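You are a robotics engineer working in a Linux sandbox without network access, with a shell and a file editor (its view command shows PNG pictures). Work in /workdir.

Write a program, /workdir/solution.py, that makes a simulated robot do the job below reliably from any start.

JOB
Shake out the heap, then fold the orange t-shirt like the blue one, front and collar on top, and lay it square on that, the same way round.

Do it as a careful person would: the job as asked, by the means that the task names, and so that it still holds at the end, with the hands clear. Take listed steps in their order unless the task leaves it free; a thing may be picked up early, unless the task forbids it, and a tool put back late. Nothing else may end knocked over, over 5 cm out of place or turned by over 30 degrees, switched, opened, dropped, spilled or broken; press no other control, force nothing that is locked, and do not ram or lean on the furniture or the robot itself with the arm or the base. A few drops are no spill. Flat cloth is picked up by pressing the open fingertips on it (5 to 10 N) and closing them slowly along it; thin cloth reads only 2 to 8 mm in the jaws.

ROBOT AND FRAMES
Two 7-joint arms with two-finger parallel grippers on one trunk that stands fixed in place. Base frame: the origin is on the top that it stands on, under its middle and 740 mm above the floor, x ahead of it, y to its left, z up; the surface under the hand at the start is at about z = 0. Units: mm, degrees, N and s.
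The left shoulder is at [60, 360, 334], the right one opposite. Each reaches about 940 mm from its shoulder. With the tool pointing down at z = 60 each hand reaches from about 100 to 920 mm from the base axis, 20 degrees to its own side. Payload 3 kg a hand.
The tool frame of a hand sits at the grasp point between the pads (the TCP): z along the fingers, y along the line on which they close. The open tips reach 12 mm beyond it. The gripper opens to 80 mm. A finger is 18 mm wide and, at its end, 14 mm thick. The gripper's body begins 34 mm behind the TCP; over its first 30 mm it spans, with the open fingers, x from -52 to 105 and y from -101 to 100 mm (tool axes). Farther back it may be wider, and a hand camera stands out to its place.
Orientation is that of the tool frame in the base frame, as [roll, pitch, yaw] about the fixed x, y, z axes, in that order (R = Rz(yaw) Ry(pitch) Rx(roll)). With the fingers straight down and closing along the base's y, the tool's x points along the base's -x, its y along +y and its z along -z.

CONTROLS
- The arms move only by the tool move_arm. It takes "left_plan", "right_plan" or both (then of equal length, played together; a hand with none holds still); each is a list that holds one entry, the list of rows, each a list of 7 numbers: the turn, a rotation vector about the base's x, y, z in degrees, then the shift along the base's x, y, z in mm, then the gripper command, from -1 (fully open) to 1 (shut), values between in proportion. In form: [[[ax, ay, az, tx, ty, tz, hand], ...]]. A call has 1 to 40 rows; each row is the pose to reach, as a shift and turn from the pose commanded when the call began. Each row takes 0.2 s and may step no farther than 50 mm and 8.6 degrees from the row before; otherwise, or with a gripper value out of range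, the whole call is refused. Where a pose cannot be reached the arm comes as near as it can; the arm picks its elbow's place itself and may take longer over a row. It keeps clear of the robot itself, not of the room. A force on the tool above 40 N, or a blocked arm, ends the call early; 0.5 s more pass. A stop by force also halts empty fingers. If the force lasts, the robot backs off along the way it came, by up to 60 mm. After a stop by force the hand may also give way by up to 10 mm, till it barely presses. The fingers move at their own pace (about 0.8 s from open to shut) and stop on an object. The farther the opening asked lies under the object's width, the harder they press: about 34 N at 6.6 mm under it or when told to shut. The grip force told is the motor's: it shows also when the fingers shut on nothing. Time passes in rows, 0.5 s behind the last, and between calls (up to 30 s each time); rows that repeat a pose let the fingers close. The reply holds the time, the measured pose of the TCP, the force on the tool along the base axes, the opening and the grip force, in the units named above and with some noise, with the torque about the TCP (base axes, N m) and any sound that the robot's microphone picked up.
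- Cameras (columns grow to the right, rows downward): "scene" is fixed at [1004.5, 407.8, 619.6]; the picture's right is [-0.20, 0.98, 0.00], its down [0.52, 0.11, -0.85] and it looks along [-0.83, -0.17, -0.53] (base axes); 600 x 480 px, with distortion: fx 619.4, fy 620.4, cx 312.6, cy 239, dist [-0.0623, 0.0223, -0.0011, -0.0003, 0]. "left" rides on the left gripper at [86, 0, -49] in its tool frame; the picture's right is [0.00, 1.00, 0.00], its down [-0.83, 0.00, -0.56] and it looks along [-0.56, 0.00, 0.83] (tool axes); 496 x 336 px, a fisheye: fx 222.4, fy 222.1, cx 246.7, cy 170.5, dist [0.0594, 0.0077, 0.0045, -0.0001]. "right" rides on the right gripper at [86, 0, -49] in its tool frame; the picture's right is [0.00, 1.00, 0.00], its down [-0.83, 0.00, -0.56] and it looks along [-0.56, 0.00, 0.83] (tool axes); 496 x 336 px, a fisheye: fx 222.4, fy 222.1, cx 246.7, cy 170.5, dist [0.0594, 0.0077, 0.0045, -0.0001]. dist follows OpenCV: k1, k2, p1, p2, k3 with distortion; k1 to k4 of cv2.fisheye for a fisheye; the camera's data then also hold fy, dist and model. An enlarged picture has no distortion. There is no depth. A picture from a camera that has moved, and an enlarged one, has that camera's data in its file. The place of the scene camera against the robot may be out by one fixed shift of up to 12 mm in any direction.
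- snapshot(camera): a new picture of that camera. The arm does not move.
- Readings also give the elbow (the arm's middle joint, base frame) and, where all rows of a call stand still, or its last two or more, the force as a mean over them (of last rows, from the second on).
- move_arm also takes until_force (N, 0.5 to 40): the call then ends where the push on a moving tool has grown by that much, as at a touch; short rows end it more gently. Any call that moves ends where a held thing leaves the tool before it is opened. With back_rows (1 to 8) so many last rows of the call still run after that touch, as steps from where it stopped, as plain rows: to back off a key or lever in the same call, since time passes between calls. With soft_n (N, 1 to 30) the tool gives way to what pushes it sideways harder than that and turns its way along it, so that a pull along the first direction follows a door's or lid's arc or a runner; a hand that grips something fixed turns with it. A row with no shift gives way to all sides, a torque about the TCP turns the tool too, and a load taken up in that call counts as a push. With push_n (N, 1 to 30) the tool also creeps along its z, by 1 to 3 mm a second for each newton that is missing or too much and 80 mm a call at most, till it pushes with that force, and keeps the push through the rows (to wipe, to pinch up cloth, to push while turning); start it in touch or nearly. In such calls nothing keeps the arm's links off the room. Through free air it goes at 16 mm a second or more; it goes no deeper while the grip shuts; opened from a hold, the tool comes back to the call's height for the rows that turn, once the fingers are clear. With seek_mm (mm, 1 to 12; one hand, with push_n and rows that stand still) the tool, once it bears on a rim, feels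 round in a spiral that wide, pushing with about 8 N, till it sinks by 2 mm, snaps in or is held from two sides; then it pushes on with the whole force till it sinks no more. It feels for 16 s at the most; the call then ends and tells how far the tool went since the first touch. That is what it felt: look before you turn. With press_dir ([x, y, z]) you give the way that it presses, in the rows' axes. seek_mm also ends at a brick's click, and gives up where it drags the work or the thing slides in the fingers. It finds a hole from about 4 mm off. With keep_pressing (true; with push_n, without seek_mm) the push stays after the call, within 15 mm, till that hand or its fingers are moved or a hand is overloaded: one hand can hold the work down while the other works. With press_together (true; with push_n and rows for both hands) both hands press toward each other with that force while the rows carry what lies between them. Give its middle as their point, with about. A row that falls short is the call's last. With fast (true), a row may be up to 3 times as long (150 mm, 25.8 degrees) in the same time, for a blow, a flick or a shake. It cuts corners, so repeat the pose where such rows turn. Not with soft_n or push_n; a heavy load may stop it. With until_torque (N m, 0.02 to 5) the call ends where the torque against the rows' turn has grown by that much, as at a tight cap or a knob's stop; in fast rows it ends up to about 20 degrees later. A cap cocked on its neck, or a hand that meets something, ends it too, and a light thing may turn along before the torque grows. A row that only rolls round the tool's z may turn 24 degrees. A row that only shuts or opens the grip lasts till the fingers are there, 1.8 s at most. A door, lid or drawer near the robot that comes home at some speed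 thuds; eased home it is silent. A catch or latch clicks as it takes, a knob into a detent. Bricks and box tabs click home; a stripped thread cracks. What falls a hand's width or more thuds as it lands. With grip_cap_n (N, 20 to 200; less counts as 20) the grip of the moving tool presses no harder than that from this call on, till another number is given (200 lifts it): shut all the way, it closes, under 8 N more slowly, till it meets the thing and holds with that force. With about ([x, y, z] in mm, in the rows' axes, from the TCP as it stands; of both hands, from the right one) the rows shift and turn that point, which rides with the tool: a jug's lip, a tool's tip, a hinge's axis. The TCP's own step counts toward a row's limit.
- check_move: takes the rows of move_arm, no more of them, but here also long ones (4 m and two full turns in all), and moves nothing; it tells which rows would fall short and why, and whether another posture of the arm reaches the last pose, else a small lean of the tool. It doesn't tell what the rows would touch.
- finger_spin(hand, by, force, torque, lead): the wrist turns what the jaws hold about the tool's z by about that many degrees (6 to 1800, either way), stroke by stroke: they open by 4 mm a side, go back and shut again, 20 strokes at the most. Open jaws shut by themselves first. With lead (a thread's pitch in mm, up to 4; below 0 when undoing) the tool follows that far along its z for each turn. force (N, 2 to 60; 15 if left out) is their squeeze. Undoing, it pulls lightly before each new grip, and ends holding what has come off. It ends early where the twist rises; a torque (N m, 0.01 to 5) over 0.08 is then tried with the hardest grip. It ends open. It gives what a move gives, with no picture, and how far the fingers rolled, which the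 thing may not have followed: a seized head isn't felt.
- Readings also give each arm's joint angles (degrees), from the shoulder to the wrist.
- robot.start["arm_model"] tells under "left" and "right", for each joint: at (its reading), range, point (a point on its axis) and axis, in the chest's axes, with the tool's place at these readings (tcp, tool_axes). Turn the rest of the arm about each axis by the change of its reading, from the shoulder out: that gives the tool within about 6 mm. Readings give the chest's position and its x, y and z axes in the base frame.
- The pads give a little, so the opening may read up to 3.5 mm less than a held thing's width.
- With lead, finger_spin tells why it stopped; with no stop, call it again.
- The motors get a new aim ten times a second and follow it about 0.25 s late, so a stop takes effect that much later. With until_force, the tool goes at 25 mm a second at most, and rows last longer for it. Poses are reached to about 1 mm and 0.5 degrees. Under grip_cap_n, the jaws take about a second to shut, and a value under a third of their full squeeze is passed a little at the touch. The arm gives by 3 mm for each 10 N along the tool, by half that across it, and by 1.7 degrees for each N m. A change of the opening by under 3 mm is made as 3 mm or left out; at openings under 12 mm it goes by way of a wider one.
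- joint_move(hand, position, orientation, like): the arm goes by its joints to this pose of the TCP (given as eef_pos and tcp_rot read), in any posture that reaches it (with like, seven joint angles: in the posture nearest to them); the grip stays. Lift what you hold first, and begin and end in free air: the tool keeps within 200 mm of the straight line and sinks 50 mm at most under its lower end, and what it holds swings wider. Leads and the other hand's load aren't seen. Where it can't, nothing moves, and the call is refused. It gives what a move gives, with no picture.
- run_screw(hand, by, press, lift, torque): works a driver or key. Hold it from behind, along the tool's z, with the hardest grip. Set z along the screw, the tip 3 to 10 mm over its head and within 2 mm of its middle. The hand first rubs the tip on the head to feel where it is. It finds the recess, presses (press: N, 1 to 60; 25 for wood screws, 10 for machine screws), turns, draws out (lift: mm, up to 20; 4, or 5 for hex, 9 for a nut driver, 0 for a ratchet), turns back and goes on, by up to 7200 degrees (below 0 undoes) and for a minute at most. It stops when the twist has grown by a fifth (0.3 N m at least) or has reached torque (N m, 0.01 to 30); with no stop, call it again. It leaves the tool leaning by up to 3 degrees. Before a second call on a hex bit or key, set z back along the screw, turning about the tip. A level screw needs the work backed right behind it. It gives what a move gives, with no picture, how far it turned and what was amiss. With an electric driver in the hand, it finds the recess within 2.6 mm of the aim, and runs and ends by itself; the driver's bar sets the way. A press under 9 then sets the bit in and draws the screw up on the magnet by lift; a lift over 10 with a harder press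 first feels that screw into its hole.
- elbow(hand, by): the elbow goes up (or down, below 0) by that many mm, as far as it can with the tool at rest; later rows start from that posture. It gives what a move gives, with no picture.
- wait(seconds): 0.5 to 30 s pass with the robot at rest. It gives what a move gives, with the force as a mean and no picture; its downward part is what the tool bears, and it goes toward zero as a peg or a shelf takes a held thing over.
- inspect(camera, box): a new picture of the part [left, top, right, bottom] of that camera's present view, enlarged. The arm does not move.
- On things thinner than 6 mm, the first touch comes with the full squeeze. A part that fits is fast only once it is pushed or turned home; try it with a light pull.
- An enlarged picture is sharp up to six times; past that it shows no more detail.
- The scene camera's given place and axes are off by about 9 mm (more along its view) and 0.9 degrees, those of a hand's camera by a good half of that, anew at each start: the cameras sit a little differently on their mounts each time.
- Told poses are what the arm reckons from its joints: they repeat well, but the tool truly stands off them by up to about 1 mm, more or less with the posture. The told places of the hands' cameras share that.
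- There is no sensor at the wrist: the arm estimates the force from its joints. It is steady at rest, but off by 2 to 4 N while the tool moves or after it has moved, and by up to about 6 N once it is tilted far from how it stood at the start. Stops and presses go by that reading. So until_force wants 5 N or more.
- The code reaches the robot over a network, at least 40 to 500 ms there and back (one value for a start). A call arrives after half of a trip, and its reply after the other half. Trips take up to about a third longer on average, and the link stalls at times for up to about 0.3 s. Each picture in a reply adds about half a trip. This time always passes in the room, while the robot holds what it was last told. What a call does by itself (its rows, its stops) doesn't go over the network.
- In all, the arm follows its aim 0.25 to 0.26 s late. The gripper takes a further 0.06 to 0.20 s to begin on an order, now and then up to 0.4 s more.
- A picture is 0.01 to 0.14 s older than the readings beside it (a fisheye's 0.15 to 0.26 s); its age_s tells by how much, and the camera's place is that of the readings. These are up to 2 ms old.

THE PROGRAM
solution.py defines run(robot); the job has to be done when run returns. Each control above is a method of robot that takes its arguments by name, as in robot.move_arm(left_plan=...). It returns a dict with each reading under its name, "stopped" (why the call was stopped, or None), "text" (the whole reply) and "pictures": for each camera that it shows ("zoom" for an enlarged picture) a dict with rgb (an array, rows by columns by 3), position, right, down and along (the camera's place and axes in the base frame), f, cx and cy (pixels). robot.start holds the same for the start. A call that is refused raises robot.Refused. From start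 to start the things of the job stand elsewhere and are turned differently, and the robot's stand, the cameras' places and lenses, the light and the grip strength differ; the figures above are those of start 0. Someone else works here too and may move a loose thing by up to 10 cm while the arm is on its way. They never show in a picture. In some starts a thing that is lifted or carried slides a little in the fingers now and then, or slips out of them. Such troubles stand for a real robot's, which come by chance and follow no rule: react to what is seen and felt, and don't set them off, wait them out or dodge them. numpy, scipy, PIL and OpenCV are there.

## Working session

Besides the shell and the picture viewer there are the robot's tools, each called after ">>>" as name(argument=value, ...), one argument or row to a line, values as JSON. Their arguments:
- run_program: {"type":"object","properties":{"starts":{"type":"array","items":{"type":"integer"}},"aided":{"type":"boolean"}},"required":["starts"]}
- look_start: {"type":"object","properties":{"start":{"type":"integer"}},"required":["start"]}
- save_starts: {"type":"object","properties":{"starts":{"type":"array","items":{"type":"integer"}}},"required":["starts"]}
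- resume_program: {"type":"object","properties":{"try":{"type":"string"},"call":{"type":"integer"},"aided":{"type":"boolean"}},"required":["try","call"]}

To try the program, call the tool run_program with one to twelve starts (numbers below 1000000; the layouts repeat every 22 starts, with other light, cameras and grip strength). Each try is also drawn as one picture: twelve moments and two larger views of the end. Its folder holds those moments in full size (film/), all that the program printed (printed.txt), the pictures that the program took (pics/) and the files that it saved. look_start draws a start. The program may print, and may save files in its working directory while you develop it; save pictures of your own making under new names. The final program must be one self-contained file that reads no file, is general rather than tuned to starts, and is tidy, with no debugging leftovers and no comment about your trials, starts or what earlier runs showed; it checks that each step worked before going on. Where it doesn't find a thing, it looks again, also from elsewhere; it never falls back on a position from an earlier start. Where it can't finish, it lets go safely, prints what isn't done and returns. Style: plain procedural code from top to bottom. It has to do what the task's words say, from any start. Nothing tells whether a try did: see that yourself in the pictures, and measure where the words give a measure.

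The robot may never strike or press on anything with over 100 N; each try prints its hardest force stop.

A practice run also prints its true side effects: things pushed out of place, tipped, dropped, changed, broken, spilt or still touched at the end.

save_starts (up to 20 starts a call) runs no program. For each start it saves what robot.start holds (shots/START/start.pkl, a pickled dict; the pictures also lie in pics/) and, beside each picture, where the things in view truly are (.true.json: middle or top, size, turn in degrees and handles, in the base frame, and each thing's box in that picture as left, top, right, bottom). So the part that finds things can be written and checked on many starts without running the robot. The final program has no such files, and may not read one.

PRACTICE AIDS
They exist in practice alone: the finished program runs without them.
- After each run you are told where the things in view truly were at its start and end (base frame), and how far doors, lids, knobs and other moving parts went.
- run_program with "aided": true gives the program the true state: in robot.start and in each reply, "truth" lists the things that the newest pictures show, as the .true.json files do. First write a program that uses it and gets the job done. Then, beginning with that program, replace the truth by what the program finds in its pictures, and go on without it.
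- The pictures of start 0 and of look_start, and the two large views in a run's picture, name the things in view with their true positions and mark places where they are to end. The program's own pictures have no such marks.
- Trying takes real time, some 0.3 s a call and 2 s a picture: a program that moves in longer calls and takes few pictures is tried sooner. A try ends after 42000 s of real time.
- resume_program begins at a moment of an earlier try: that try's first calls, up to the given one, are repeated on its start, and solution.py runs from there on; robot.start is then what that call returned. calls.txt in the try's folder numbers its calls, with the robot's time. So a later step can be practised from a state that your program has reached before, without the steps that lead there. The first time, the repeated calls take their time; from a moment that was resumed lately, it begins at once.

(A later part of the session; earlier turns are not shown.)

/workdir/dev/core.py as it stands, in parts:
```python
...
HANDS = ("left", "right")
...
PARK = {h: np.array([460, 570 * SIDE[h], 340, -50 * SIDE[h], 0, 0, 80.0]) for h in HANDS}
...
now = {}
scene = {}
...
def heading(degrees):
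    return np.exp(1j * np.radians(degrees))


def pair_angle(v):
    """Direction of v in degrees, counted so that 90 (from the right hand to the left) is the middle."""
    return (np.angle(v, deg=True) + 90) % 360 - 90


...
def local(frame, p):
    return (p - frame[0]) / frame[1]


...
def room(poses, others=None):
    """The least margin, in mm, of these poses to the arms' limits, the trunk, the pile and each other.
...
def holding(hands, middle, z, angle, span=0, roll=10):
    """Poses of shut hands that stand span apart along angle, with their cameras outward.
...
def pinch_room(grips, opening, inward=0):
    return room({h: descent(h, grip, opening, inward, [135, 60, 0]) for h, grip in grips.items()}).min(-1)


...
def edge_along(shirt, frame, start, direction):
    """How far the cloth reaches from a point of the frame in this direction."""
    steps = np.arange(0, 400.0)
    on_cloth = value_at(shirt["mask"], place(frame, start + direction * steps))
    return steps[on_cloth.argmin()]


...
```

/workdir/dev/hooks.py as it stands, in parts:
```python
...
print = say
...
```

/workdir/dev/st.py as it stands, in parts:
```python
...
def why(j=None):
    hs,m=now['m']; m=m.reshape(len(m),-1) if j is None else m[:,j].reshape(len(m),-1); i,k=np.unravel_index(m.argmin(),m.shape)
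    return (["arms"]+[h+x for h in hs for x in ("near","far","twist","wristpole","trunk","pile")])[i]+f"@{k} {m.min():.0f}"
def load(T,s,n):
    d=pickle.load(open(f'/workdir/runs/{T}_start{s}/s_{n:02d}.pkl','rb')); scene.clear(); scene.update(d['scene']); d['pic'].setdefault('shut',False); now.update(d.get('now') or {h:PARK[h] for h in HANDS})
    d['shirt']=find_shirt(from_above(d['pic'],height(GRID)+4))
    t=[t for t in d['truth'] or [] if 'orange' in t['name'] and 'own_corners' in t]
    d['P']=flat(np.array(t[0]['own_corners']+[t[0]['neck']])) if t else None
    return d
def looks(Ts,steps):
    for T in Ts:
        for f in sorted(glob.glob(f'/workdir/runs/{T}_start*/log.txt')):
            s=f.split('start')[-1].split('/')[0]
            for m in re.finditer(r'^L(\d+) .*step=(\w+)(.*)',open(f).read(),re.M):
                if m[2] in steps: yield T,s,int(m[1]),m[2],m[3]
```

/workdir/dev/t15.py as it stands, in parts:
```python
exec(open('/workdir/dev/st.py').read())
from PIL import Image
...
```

View /tmp/m.png

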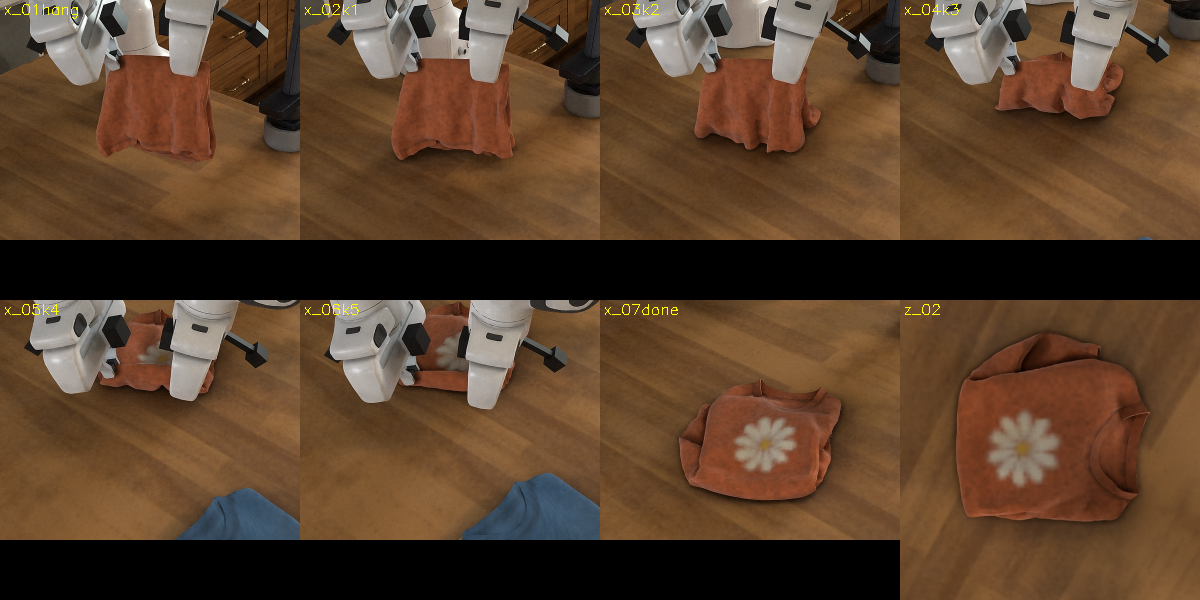

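```bash
cd /workdir; cat dev/mock2.py; cat mockall.sh; cat dev/once.py; cat dev/st.py; cat dev/t7.py
```

```text
import sys,os,pickle,json,numpy as np,cv2,shutil
from scipy.spatial.transform import Rotation as Rot
sys.path.insert(0,'/workdir/dev'); sys.path.insert(0,'/workdir'); import kin, cal
L=int(sys.argv[1]); FACE=int(sys.argv[2]) if len(sys.argv)>2 else 0
d=f'/tmp/mock/{L}_{FACE}'; shutil.rmtree(d,ignore_errors=True); os.makedirs(d); os.chdir(d); os.environ['MOCKDIR']=d; os.environ['LIMIT']='450'
G={}; exec(compile(open('/workdir/solution.py').read(),'solution.py','exec'),G)
SC=pickle.load(open('/workdir/dev/scenes.pkl','rb'))[L]
place,mirrored,flat,unit=G['place'],G['mirrored'],G['flat'],G['unit']
class Refused(Exception): pass
C={'poly':SC['heap']+np.exp(1j*np.arange(14)*np.pi/7)*np.tile([105,80],7),'daisy':None}
def dense(p): return np.concatenate([np.linspace(a,b,12) for a,b in zip(p,np.roll(p,-1))])
class M:
    Refused=Refused
    def __init__(s,i):
        s.start=pickle.load(open(f'/workdir/shots/{i}/start.pkl','rb'))
        s.r=dict(s.start); s.r['pictures']={}; s.q={h:s.start[h+'_joint angles'] for h in ('left','right')}; s.n=0; s.sv=cal.survey(i); s.worst=[999,999]
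    def move_arm(s,left_plan=None,right_plan=None,fast=False,**kw):
        n=None; Q={}; s.n+=1; bad=''
        assert not(fast and 'push_n' in kw)
        for h,p in (('left',left_plan),('right',right_plan)):
            if p is None: continue
            json.dumps([p,fast,kw])
            a=np.array(p[0]); assert 1<=len(a)<=40 and a.shape[1]==7 and n in (None,len(a)); n=len(a)
            assert np.abs(a[:,6]).max()<=1,a[:,6]
            b=np.vstack([np.zeros(7),a]); k=3 if fast else 1
            assert np.linalg.norm(np.diff(b[:,3:6],axis=0),axis=1).max()<=50*k,'step'
            R=Rot.from_rotvec(b[:,:3],degrees=True)
            assert np.degrees((R[1:]*R[:-1].inv()).magnitude()).max()<=8.6*k,'turn'
            Q[h]=[]; R0=Rot.from_euler('xyz',s.r[h+'_tcp_rot'],degrees=True)
            for i in range(n):
                s.q[h],e,ea,mg=kin.ik(h,np.array(s.r[h+'_eef_pos'])+a[i,3:6],(R[i+1]*R0).as_matrix(),s.q[h],9); Q[h].append(s.q[h])
                if e>3 or ea>2: bad=f' REACH {h} row {i} {np.round(np.array(s.r[h+"_eef_pos"])+a[i,3:6])} e={e:.0f} {ea:.0f} q={np.round(s.q[h])}'
            s.r[h+'_eef_pos']=[round(float(v),1) for v in np.array(s.r[h+'_eef_pos'])+a[-1,3:6]]
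            if 'push_n' in kw: s.r[h+'_eef_pos'][2]-=7
            s.r[h+'_tcp_rot']=list((R[-1]*Rot.from_euler('xyz',s.r[h+'_tcp_rot'],degrees=True)).as_euler('xyz',degrees=True))
            s.r[h+'_opening']=max(4,40*(1-a[-1,6]))
        g=gp=999
        for i in range(n):
            sp=[kin.spheres(h,Q[h][i] if h in Q else s.q[h]) for h in ('left','right')]
            for k,h in enumerate(('left','right')):
                if kin.gap(sp[k],kin.POLE)<gp: info=(h,i,np.round(Q[h][i] if h in Q else s.q[h]),sp[k][np.argmin([kin.gap(b[None],kin.POLE) for b in sp[k]])].round(),sp[k][11].round())
            g=min(g,kin.gap(*sp)); gp=min(gp,kin.gap(sp[0],kin.POLE),kin.gap(sp[1],kin.POLE))
        if bad or g<5 or gp<10: G['say'](f'!! call {s.n} gap {g:.0f} pole {gp:.0f}',bad,info)
        s.r['time']=round(s.r['time']+.2*n+.8,1); s.r['stopped']=None
        return dict(s.r)
    def wait(s,seconds): s.r['time']+=seconds+.3; return dict(s.r)
    def snapshot(s,camera):
        s.r['time']+=.4
        for k,(h,p) in enumerate(s.sv):
            if h==camera: s.sv.pop(k); return {'pictures':{camera:p}}
        p=dict(s.start['pictures'][camera]); R=Rot.from_euler('xyz',s.r[camera+'_tcp_rot'],degrees=True)
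        p['position']=list(np.array(s.r[camera+'_eef_pos'])+R.apply([86,0,-49]));p['right']=R.apply([0,1,0]);p['down']=R.apply([-.828,0,-.561]);p['along']=R.apply([-.561,0,.828])
        from lib0 import project
        q=G['corrected']({**p,'hand':camera})
        im=np.zeros_like(p['rgb']); im[:]=(130,90,55)
        def fill(poly,z,c):
            u,v,_=project(q,G['in_space'](poly,z)); cv2.fillPoly(im,[(np.c_[u,v]*16).astype('i4')],c,cv2.LINE_8,4)
        fill(dense(place(SC['pile'],mirrored(G['FOLDED']))),35,(55,75,95))
        P=dense(C['poly']); fill(P,G['height'](P)+4,(150,78,48))
        if C['daisy'] is not None: P=C['daisy']+43*np.exp(1j*np.arange(20)*np.pi/10); fill(P,G['height'](P)+4,(160,150,135))
        p['rgb']=im
        return {'pictures':{camera:p}}
lg=G['let_go']
def let_go(hands,toward,opening,stroke=0,climb=0):
    now,scene=G['now'],G['scene']; P=[flat(now[h]) for h in hands]; m=np.mean(P); caller=sys._getframe(1); name=caller.f_code.co_name; v=caller.f_locals
    S=dense(mirrored(G['SHIRT'])); C['daisy']=None
    if name=='hang_and_lay':
        a=v['away'][v['k']]; laid=v['laid'][v['k']]
        if len(hands)==1: C['poly']=place((m,a),np.array([-15+12j,-15-12j,300-80j,min(laid,395)-50j,340+10j,350+70j]))
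        elif v['drop']==350:
            u=caller.f_back.f_locals; ph=flat(now[u['h']]); d=unit(2*m-2*ph); org=ph-18*d-36*a+143*a+372*d; fr=(org,d)
            C['poly']=place(fr,S.real+1j*np.clip(S.imag,-176,176)); C['fr']=fr
            heldside=np.sign((-a/d).imag)   # +1: held corner is on the frame's left
            if (heldside>0)!=(u['k']==0): C['daisy']=place(fr,-145)
        elif v['drop']<330:
            fr=(m+a*(min(laid,270)-372),-a); C['poly']=place(fr,np.minimum(S.real,min(laid,270)-362)+1j*S.imag); C['chir']=FACE
            if FACE: C['daisy']=place(fr,-150)
        else:
            fr=(m+a*(laid-15),a); C['poly']=place(fr,np.maximum(S.real,-laid-15)+1j*np.clip(S.imag,-176,176)); C['fr']=fr
            good=v['cost'].__name__=='fold_cost'; natural=((P[0]-P[1])/a).imag>0
            if good!=natural: C['daisy']=place(fr,-145)
    elif name=='fold_sleeve':
        q=G['local'](C['fr'],C['poly']); lim=86+np.maximum(-q.real-150,0)*.25; s=v['side']; C['poly']=place(C['fr'],q.real+1j*s*np.minimum(q.imag*s,lim))
    else:
        fr=v['target'] if name=='fold_in_half' else scene['pile']; C['poly']=place(fr,mirrored([88,97+48j,82+84j,-96+82j,-96])); C['daisy']=place(fr,-48)
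    lg(hands,toward,opening,stroke,climb)
G['let_go']=let_go
G['run'](M(L)); print(open('log.txt').read())
#!/bin/bash
cd /workdir
for f in ${FACES:-0 1}; do for l in ${@:-0 1 2 3 5 6 7 9 10 12 14 19}; do echo "$l $f"; done; done | xargs -P2 -L1 sh -c 'timeout 500 python3 dev/mock3.py $0 $1 > /tmp/mock_$0_$1.txt 2>&1'
for f in ${FACES:-0 1}; do for l in ${@:-0 1 2 3 5 6 7 9 10 12 14 19}; do echo "== $l $f: $(grep -o 'step=[a-zX]*' /tmp/mock_${l}_$f.txt | cut -c6- | tr '\n' ' ') $(grep ^end /tmp/mock_${l}_$f.txt)"; grep -E '!!|broken|Error|Not done|letting' /tmp/mock_${l}_$f.txt | cut -c1-170 | uniq | head -4; done; done
# practice only: stop after so many folds; carry even a packet that the check rejects
FOLDS_WANTED = 1
_wrap("fold_in_half", lambda *a: _V.update(folds=_V.get("folds", 0) + 1))
def _enough(*a):
    if _V.get("folds", 0) >= FOLDS_WANTED: raise SystemExit
_wrap("take_tip", None, _enough)
_strict = folded_frame
def folded_frame(sh):
    r = _strict(sh); fr = _packet(sh)[0]
    if _V["tag"] == "carried" and not (r and off_target(r) < 20): raise SystemExit
    return r or (fr if abs(fr[0] - scene["pile"][0]) > 100 else None)
# helpers to replay perception on saved looks
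import pickle,sys,glob,re,numpy as np,cv2
src=open('/workdir/dev/core.py').read().replace("    return np.min(np.broadcast_arrays(*margins), 0)","    now['m']=(list(poses),np.array(np.broadcast_arrays(*margins))); return np.min(np.broadcast_arrays(*margins), 0)")
exec(src)
def why(j=None):
    hs,m=now['m']; m=m.reshape(len(m),-1) if j is None else m[:,j].reshape(len(m),-1); i,k=np.unravel_index(m.argmin(),m.shape)
    return (["arms"]+[h+x for h in hs for x in ("near","far","twist","wristpole","trunk","pile")])[i]+f"@{k} {m.min():.0f}"
def load(T,s,n):
    d=pickle.load(open(f'/workdir/runs/{T}_start{s}/s_{n:02d}.pkl','rb')); scene.clear(); scene.update(d['scene']); d['pic'].setdefault('shut',False); now.update(d.get('now') or {h:PARK[h] for h in HANDS})
    d['shirt']=find_shirt(from_above(d['pic'],height(GRID)+4))
    t=[t for t in d['truth'] or [] if 'orange' in t['name'] and 'own_corners' in t]
    d['P']=flat(np.array(t[0]['own_corners']+[t[0]['neck']])) if t else None
    return d
def looks(Ts,steps):
    for T in Ts:
        for f in sorted(glob.glob(f'/workdir/runs/{T}_start*/log.txt')):
            s=f.split('start')[-1].split('/')[0]
            for m in re.finditer(r'^L(\d+) .*step=(\w+)(.*)',open(f).read(),re.M):
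                if m[2] in steps: yield T,s,int(m[1]),m[2],m[3]
# hem-lay choice per layout
import pickle,sys,numpy as np,time
G={}; exec(open('/workdir/dev/core.py').read(),G); globals().update(G)
SC=pickle.load(open('/workdir/dev/scenes_all.pkl','rb'))
now.update({h:PARK[h].copy() for h in HANDS})
for n in ('lift','go','check_hold','travel'): G[n]=lambda *a,**k: None
K=[]; ch=G['cheapest']
G['cheapest']=lambda c,m: K.append(ch(c,m)) or K[-1]
for L in sorted(SC):
  scene.update({k:v for k,v in SC[L].items()})
  for pc in map(float,sys.argv[1:]):
    G['PILE_COST']=pc; t=time.time()
    frame,laid,cost,drop=hem_lays()
    try: fr,l=shake_and_lay(HANDS,frame,laid,cost,drop,HEM_SPAN,220); k=K[-1]
    except RuntimeError as e: print(L,e); continue
    print(L,'pile',np.round(scene['pile'][0]),'neck',np.round(fr[0]),round(np.angle(fr[1],deg=True)),'laid',laid[k],'end',np.round(place(fr,-laid[k])),'cost',round(cost[k]),'rank',(cost<cost[k]).sum(),'ON' if drop[k]>HEM_DROP else '','off',off_pile(place(fr,np.array([0,-35+72j,-35-72j,-95+175j,-95-175j]))).round(),f'{time.time()-t:.1f}s')
```

```bash
cd /workdir && sed -n '/^lg=\|^SHIRT\|^def s_/,$p' dev/mock3.py | cut -c1-260 | tail -45; python3 dev/t7.py 70; cat dev/parts/3_sight.py | sed -n '/^def follow_pile/,$p'
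```

```text
0 pile (534-1j) neck (570+0j) 0 laid 400 end (170+0j) cost 111 rank 0 ON off [-55. -28. -31.  88.  79.] 0.3s
1 pile (186-559j) neck (510-243j) -23 laid 400 end (140-90j) cost 100 rank 4  off [363. 426. 285. 514. 172.] 0.2s
2 pile (313-495j) neck (591-140j) -30 laid 400 end (245+60j) cost 9 rank 0  off [362. 418. 282. 495. 165.] 0.3s
3 pile (393+16j) neck (420+15j) 0 laid 310 end (110+15j) cost 233 rank 1 ON off [-56. -31. -27.  69.  93.] 0.2s
4 pile (626+109j) neck (498-223j) -45 laid 400 end (215+60j) cost 62 rank 38  off [252. 172. 296.  53. 400.] 0.2s
5 pile (513-10j) neck (537-20j) -7 laid 385 end (155+30j) cost 131 rank 3 ON off [-57. -27. -21.  90.  89.] 0.2s
6 pile (512-5j) neck (540+0j) 0 laid 400 end (140+0j) cost 128 rank 2 ON off [-59. -28. -34.  80.  85.] 0.2s
7 pile (431+0j) neck (465+0j) 0 laid 355 end (110+0j) cost 194 rank 2 ON off [-57. -25. -30.  92.  82.] 0.2s
8 pile (543+169j) neck (435+15j) 0 laid 325 end (110+15j) cost 142 rank 28  off [ 94.  60. 172.  90. 289.] 0.2s
9 pile (420+41j) neck (465+45j) 0 laid 310 end (155+45j) cost 254 rank 77 ON off [-50. -16. -17. 103.  74.] 0.3s
10 pile (581+296j) neck (690-45j) 0 laid 400 end (290-45j) cost 2 rank 0  off [248. 168. 310.  70. 419.] 0.2s
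11 pile (602+98j) neck (467-126j) -15 laid 370 end (110-30j) cost 96 rank 157  off [165. 113. 245.  82. 363.] 0.3s
12 pile (415+56j) neck (447+59j) 7 laid 340 end (110+15j) cost 204 rank 0 ON off [-56. -27. -28.  90.  82.] 0.2s
14 pile (488-22j) neck (510-15j) 0 laid 400 end (110-15j) cost 141 rank 3 ON off [-70. -14. -36. 103.  76.] 0.2s
15 pile (463+74j) neck (492+80j) 7 laid 385 end (110+30j) cost 172 rank 1 ON off [-65. -14. -29. 105.  83.] 0.2s
17 pile (365-537j) neck (591-155j) -30 laid 400 end (245+45j) cost 10 rank 1  off [346. 405. 267. 487. 162.] 0.2s
19 pile (525-6j) neck (555-15j) 0 laid 400 end (155-15j) cost 117 rank 0 ON off [-52. -34. -20.  81.  87.] 0.2s
def follow_pile(pictures):
    """Keeps the pile's place up to date from as much of its edge as shows."""
    points, normals = [], []
    for picture in pictures:
        colours = from_above(picture, scene["pile_top"] - 5)
        blue = cleaned((warmth(colours) < -0.1) & (abs(GRID - scene["pile"][0]) < 260), 5)
        blue &= outside(scene["table"], GRID) < 20
        for blob in blobs(blue):
            p, n = outline(blob)
            beside = value_at(colours, p + 9 * n)
            free = (redness(beside) < scene["wood"] + 0.1) & (warmth(beside) > 0.5) & (area(blob) > 1500)
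            points, normals = np.r_[points, p[free]], np.r_[normals, n[free]]
    if len(points) > 40:
        edge, model = (points, normals), even_outline(mirrored(FOLDED))
        frames = fits(edge, model, scene["pile"][1] * heading(np.arange(-40, 41, 5)), 1)
        frames.append(refine(edge, model, scene["pile"]))
        shares = [matched(edge, model, frame, 4).mean() for frame in frames]
        if max(shares) > 0.45:
            scene["pile"] = frames[int(shares[1] > shares[0] - 0.1)]


def find_shirt(colours):
    """What a view from above shows of the orange shirt, or None."""
    on_table = (outside(scene["table"], GRID) < -3) & (abs(GRID) > 70)
    for h in HANDS:
        on_table &= abs(GRID - SHOULDER[h]) > 105
    red, warm = (cv2.GaussianBlur(tint(colours), (0, 0), 0.7) for tint in (redness, warmth))
    wood = on_table & (warm > 0.5) & (red < 0.27)
    if area(wood) < 5000:
        return None
    scene["wood"] = np.median(red[wood])
    orange = cleaned(on_table & (red > scene["wood"] + 0.125) & (warm > red + 0.33), 2.5)
    parts = blobs(orange)
    if not parts or area(parts[0]) < 4000:
        return None
    near = grown(parts[0], 40)
    daisy = pale(colours) & near & (outside(convex_sides(GRID[orange & near]), GRID) < 0)
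    mask = blobs(orange | grown(daisy, 4))[0]
    return {"mask": mask, "edge": outline(mask), "print": GRID[daisy & mask], "middle": GRID[mask].mean(),
            "whole": np.isfinite(red[grown(mask, 10)]).all()}


def eye(p, z, yaw, tilt=22):
    """The pose that puts a hand's camera at this place, looking nearly straight down."""
    poses = pose(p, z, yaw, tilt * heading(yaw), 80)
    poses[..., :3] -= CAMERA @ tool_axes(poses)
    return poses


def snap(hands):
    now["robot"].wait(seconds=0.5)
    return [{**now["robot"].snapshot(camera=h)["pictures"][h], "hand": h, "shut": h in shut_hands()} for h in hands]


def survey(turn=0):
    """Looks over the whole table from six places; gives the middle of the orange shirt, or None."""
    pictures = []
    for p, z, yaw, tilt in ((400 + 200j, 620, 0, 22), (430 + 400j, 500, -80, 22), (520 + 230j, 520, -165, 30)):
        travel({h: eye(p.real + 1j * SIDE[h] * (p.imag + 2 * turn), z, SIDE[h] * (yaw + turn), tilt) for h in HANDS})
        pictures += snap(HANDS)
    calibrate(pictures)
    pictures = [corrected(p) for p in pictures]
    if not find_pile(pictures):
        return None
    find_table(pictures)
    shirt = find_shirt(median_seen([from_above(p, 4) for p in pictures]))
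    return shirt and shirt["middle"]


def glance(p, z=520):
    """Looks down on p with an empty hand; gives what shows of the shirt, or None."""
    choices = []
    for h in HANDS:
        if h not in shut_hands():
            poses = eye(p, z, -90 * SIDE[h] + np.arange(-120, 121, 15))
            effort = abs(poses[:, 3] - now[h][3]) + abs(p - SHOULDER[h]) - 30 * np.minimum(room({h: poses}), 25)
            effort += 40 * abs(lean_of(leaned(h, poses)) - lean_of(poses))
            choices.append((effort.min(), h, poses[effort.argmin()]))
    _, h, goal = min(choices, key=lambda c: c[0])
    travel({h: goal})
    picture = corrected(snap([h])[0])
    follow_pile([picture])
    shirt = find_shirt(from_above(picture, height(p) + 18 if scene["lay"][0] in ("folded", "carried") else height(GRID) + 4))
    if shirt:
        scene["shirt"] = shirt["middle"]
    return shirt


def look():
    """Looks at the shirt where it is thought to lie, and again till all of it is in view."""
    for z in (540, 580, 620):
        shirt = glance(scene["shirt"], z)
        if shirt and shirt["whole"]:
            break
    return shirt
```

```bash
cd /workdir && cat > dev/t16.py <<'EOF'
exec(open('/workdir/dev/st.py').read())
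now.update({h:PARK[h].copy() for h in HANDS})
scene.update(pile=(900+0j,1),pile_top=41)
print('hem pinch room, rows x of hem end, cols y')
ys=np.arange(0,151,30)
for span in (124,136):
  for a in (0,-20,20):
    print('span',span,'angle',a)
    for x in (110,125,140,155,170,200):
        d=heading(a); r=[]
        for y in ys:
            g=holding(HANDS,x+1j*y+30*d,0,pair_angle(1j*d),span); v=pinch_room(g,28,d); r.append(f'{v:4.0f} {why()[:9]:9s}')
        print('  ',x,*r)
print('corner pinch (left corner), best hand')
for x in (110,125,140,155,170,200):
    r=[]
    for y in (-90,-60,-30,0,30,60,90):
        st=x+24+1j*(y+120); goal=x+20+1j*(y+15); best=(-999,)
        sweep=np.linspace(0,np.pi,7)[1:]; p=st+(goal-st)*(1-np.cos(sweep))/2; z=np.interp(sweep,[0,np.pi],[18,30])+58*np.sin(sweep)
        for h in HANDS:
            for ang in pair_angle(-1j*np.array([1j,-1j])):
                best=max(best,(min(pinch_room(holding([h],st,0,ang),28,-1j),room(holding([h],p,z,ang)).min()),h[0],int(ang)))
        r.append(f'{best[0]:4.0f}{best[1]}{best[2]:<4d}')
    print('  ',x,*r)
for T,s,n,st,rest in looks(['052'],('hem',)):
    d=load(T,s,n)
    if d['P'] is not None: print(s,n,np.round(local(d['last'],d['P'][[0,1,4]])),'hem x',np.round(d['P'][:2].real), 'end',-100-edge_along(d['shirt'],d['last'],-100,-1))
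EOF
python3 dev/t16.py
```

```text
hem pinch room, rows x of hem end, cols y
span 124 angle 0
   110  -38 arms@1 -3  -41 arms@0 -4  -53 arms@1 -5  -78 arms@1 -7 -116 arms@1 -1 -111 arms@1 -1
   125   -5 lefttrunk  -38 arms@1 -3  -59 arms@0 -5  -68 arms@0 -6 -106 arms@1 -1 -108 arms@0 -1
   140    2 arms@0 2   -27 arms@0 -2  -58 arms@0 -5  -70 arms@1 -7  -85 arms@1 -8  -97 arms@1 -9
   155    8 arms@0 8   -12 arms@0 -1  -50 arms@0 -5  -70 arms@1 -7  -94 arms@2 -9  -94 arms@2 -9
   170    8 arms@0 8     1 arms@0 1   -37 arms@1 -3  -59 arms@1 -5  -96 arms@2 -9  -95 arms@2 -9
   200    8 arms@0 8     6 arms@0 6     0 arms@0 0   -19 arms@0 -1 -102 arms@2 -1  -90 arms@2 -9
span 124 angle -20
   110  -49 arms@1 -4  -60 righttrun  -72 arms@0 -7  -90 arms@1 -9 -102 leftnear@ -141 leftnear@
   125  -33 righttrun  -45 righttrun  -63 arms@1 -6  -80 arms@1 -8 -108 arms@0 -1 -131 leftnear@
   140  -20 righttrun  -32 arms@0 -3  -49 arms@1 -4  -78 arms@2 -7 -110 arms@0 -1 -120 leftnear@
   155   -7 righttrun  -23 arms@0 -2  -99 arms@1 -9  -79 arms@0 -7 -110 arms@0 -1 -113 arms@1 -1
   170    3 arms@0 3   -10 arms@0 -1  -85 arms@0 -8  -78 arms@2 -7 -113 arms@0 -1 -111 arms@1 -1
   200    8 arms@0 8     8 arms@0 8   -62 arms@2 -6  -61 arms@0 -6  -81 arms@1 -8  -80 arms@1 -8
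span 124 angle 20
   110  -49 arms@1 -4  -51 arms@1 -5  -54 arms@1 -5  -69 arms@1 -6  -85 arms@0 -8  -96 arms@1 -9
   125  -33 lefttrunk  -37 arms@0 -3  -52 arms@0 -5  -59 arms@2 -5  -90 arms@1 -9  -95 arms@1 -9
   140  -20 lefttrunk  -32 arms@0 -3  -51 arms@0 -5  -68 arms@1 -6  -88 arms@1 -8  -87 arms@1 -8
   155   -7 lefttrunk  -22 arms@0 -2  -45 arms@0 -4  -63 arms@1 -6  -79 arms@1 -7  -70 arms@0 -7
   170    3 arms@0 3   -17 arms@0 -1  -35 arms@0 -3  -50 arms@1 -5  -64 arms@1 -6  -63 arms@0 -6
   200    8 arms@0 8    -4 arms@0 -4  -18 arms@1 -1  -27 arms@0 -2  -43 arms@0 -4  -58 arms@1 -5
span 136 angle 0
   110  -11 lefttrunk  -33 arms@0 -3  -52 arms@0 -5  -69 arms@1 -6  -94 arms@0 -9 -115 arms@1 -1
   125   -1 lefttrunk  -31 arms@1 -3  -54 arms@0 -5  -70 arms@0 -7  -88 arms@1 -8 -105 arms@1 -1
   140    9 arms@0 9   -18 arms@0 -1  -51 arms@0 -5  -70 arms@1 -7  -79 arms@1 -7 -102 arms@2 -1
   155   15 arms@0 15   -2 arms@0 -2  -43 arms@1 -4  -63 arms@0 -6  -64 arms@1 -6 -102 arms@2 -1
   170   20 arms@0 20   12 arms@0 12  -28 arms@0 -2  -56 arms@1 -5  -49 arms@2 -4 -102 arms@2 -1
   200   20 arms@0 20   16 arms@0 16    4 arms@0 4   -15 arms@0 -1  -32 arms@2 -3  -87 arms@2 -8
span 136 angle -20
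   110  -41 righttrun  -60 righttrun  -69 arms@1 -6  -82 arms@1 -8 -110 leftnear@ -146 leftnear@
   125  -31 righttrun  -46 righttrun  -56 arms@1 -5  -77 arms@0 -7 -111 arms@0 -1 -136 leftnear@
   140  -19 righttrun  -31 righttrun  -38 arms@1 -3  -83 arms@0 -8 -113 arms@0 -1 -124 leftnear@
   155   -6 righttrun  -16 righttrun  -28 arms@1 -2  -72 arms@0 -7 -116 arms@0 -1 -119 arms@1 -1
   170    7 righttrun   -2 righttrun  -86 arms@0 -8  -75 arms@0 -7 -106 arms@0 -1 -110 arms@1 -1
   200   20 arms@0 20   20 arms@0 20  -57 arms@2 -5  -61 arms@0 -6  -77 arms@1 -7  -80 arms@1 -8
span 136 angle 20
   110  -41 lefttrunk  -40 arms@1 -4  -46 arms@1 -4  -61 arms@2 -6  -95 arms@0 -9  -89 arms@1 -8
   125  -31 lefttrunk  -30 arms@0 -3  -49 arms@0 -4  -61 arms@0 -6  -92 arms@0 -9  -79 arms@1 -7
   140  -19 lefttrunk  -24 arms@0 -2  -45 arms@0 -4  -65 arms@1 -6  -84 arms@1 -8  -70 arms@0 -7
   155   -6 lefttrunk  -16 arms@0 -1  -39 arms@0 -3  -60 arms@0 -6  -72 arms@1 -7  -60 arms@0 -6
   170    7 lefttrunk  -10 arms@0 -1  -29 arms@0 -2  -47 arms@0 -4  -56 arms@0 -5  -53 arms@1 -5
   200   20 arms@0 20    4 arms@0 4   -12 arms@0 -1  -23 arms@0 -2  -38 arms@1 -3  -49 arms@0 -4
corner pinch (left corner), best hand
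   110   20l0      20l0      14l0      -8r180     7r0       6r0     -22r180 
   125   20l0      20l0      20l0       4r180    16r180    12r180   -14r180 
   140   20l0      20l0      20l0      17r180    20r180    20r180    -2r180 
   155   21l0      20l0      21r180    21r180    21r180    22r180    11r180 
   170   21l180    21l0      21l0      20r180    23l180    21r180    21r180 
   200   25r180    23r180    27l180    31l180    27l180    29l180    23r180 
1144 6 [-352.-136.j -340.+145.j   15.  -1.j] hem x [203. 215.] end -357.0
1145 6 [-379.-130.j -362.+139.j    2. -23.j] hem x [110. 228.] end -380.0
1146 6 [-370.-141.j -374.+147.j    1.  +3.j] hem x [200. 341.] end -376.0
1147 5 [-336.+137.j -327.-135.j   -3. +10.j] hem x [84. 93.] end -347.0
1147 10 [-302.-138.j -291.+141.j   13. +22.j] hem x [118. 129.] end -322.0
1148 6 [-385.-134.j -378.+142.j   -6.  -2.j] hem x [125. 132.] end -392.0
1149 6 [-344.-148.j -367.+136.j    7. +24.j] hem x [176. 191.] end -364.0
1149 14 [-339.-139.j -339.+144.j   26. +12.j] hem x [182. 219.] end -354.0
1151 7 [-333.-148.j -321.+122.j    8.  +3.j] hem x [132. 144.] end -344.0
1152 6 [-324.-144.j -332.+139.j   14. -12.j] hem x [126. 118.] end -352.0
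1153 6 [-247.-143.j -259.+137.j   -4.  +5.j] hem x [159. 289.] end -287.0
1156 6 [-344.-138.j -341.+137.j   17.  -8.j] hem x [124.  91.] end -362.0
1158 6 [-325.-131.j -346.+136.j    8.  +9.j] hem x [185. 164.] end -359.0
1161 6 [-381.-138.j -356.+143.j   12. -17.j] hem x [376. 256.] end -378.0
```

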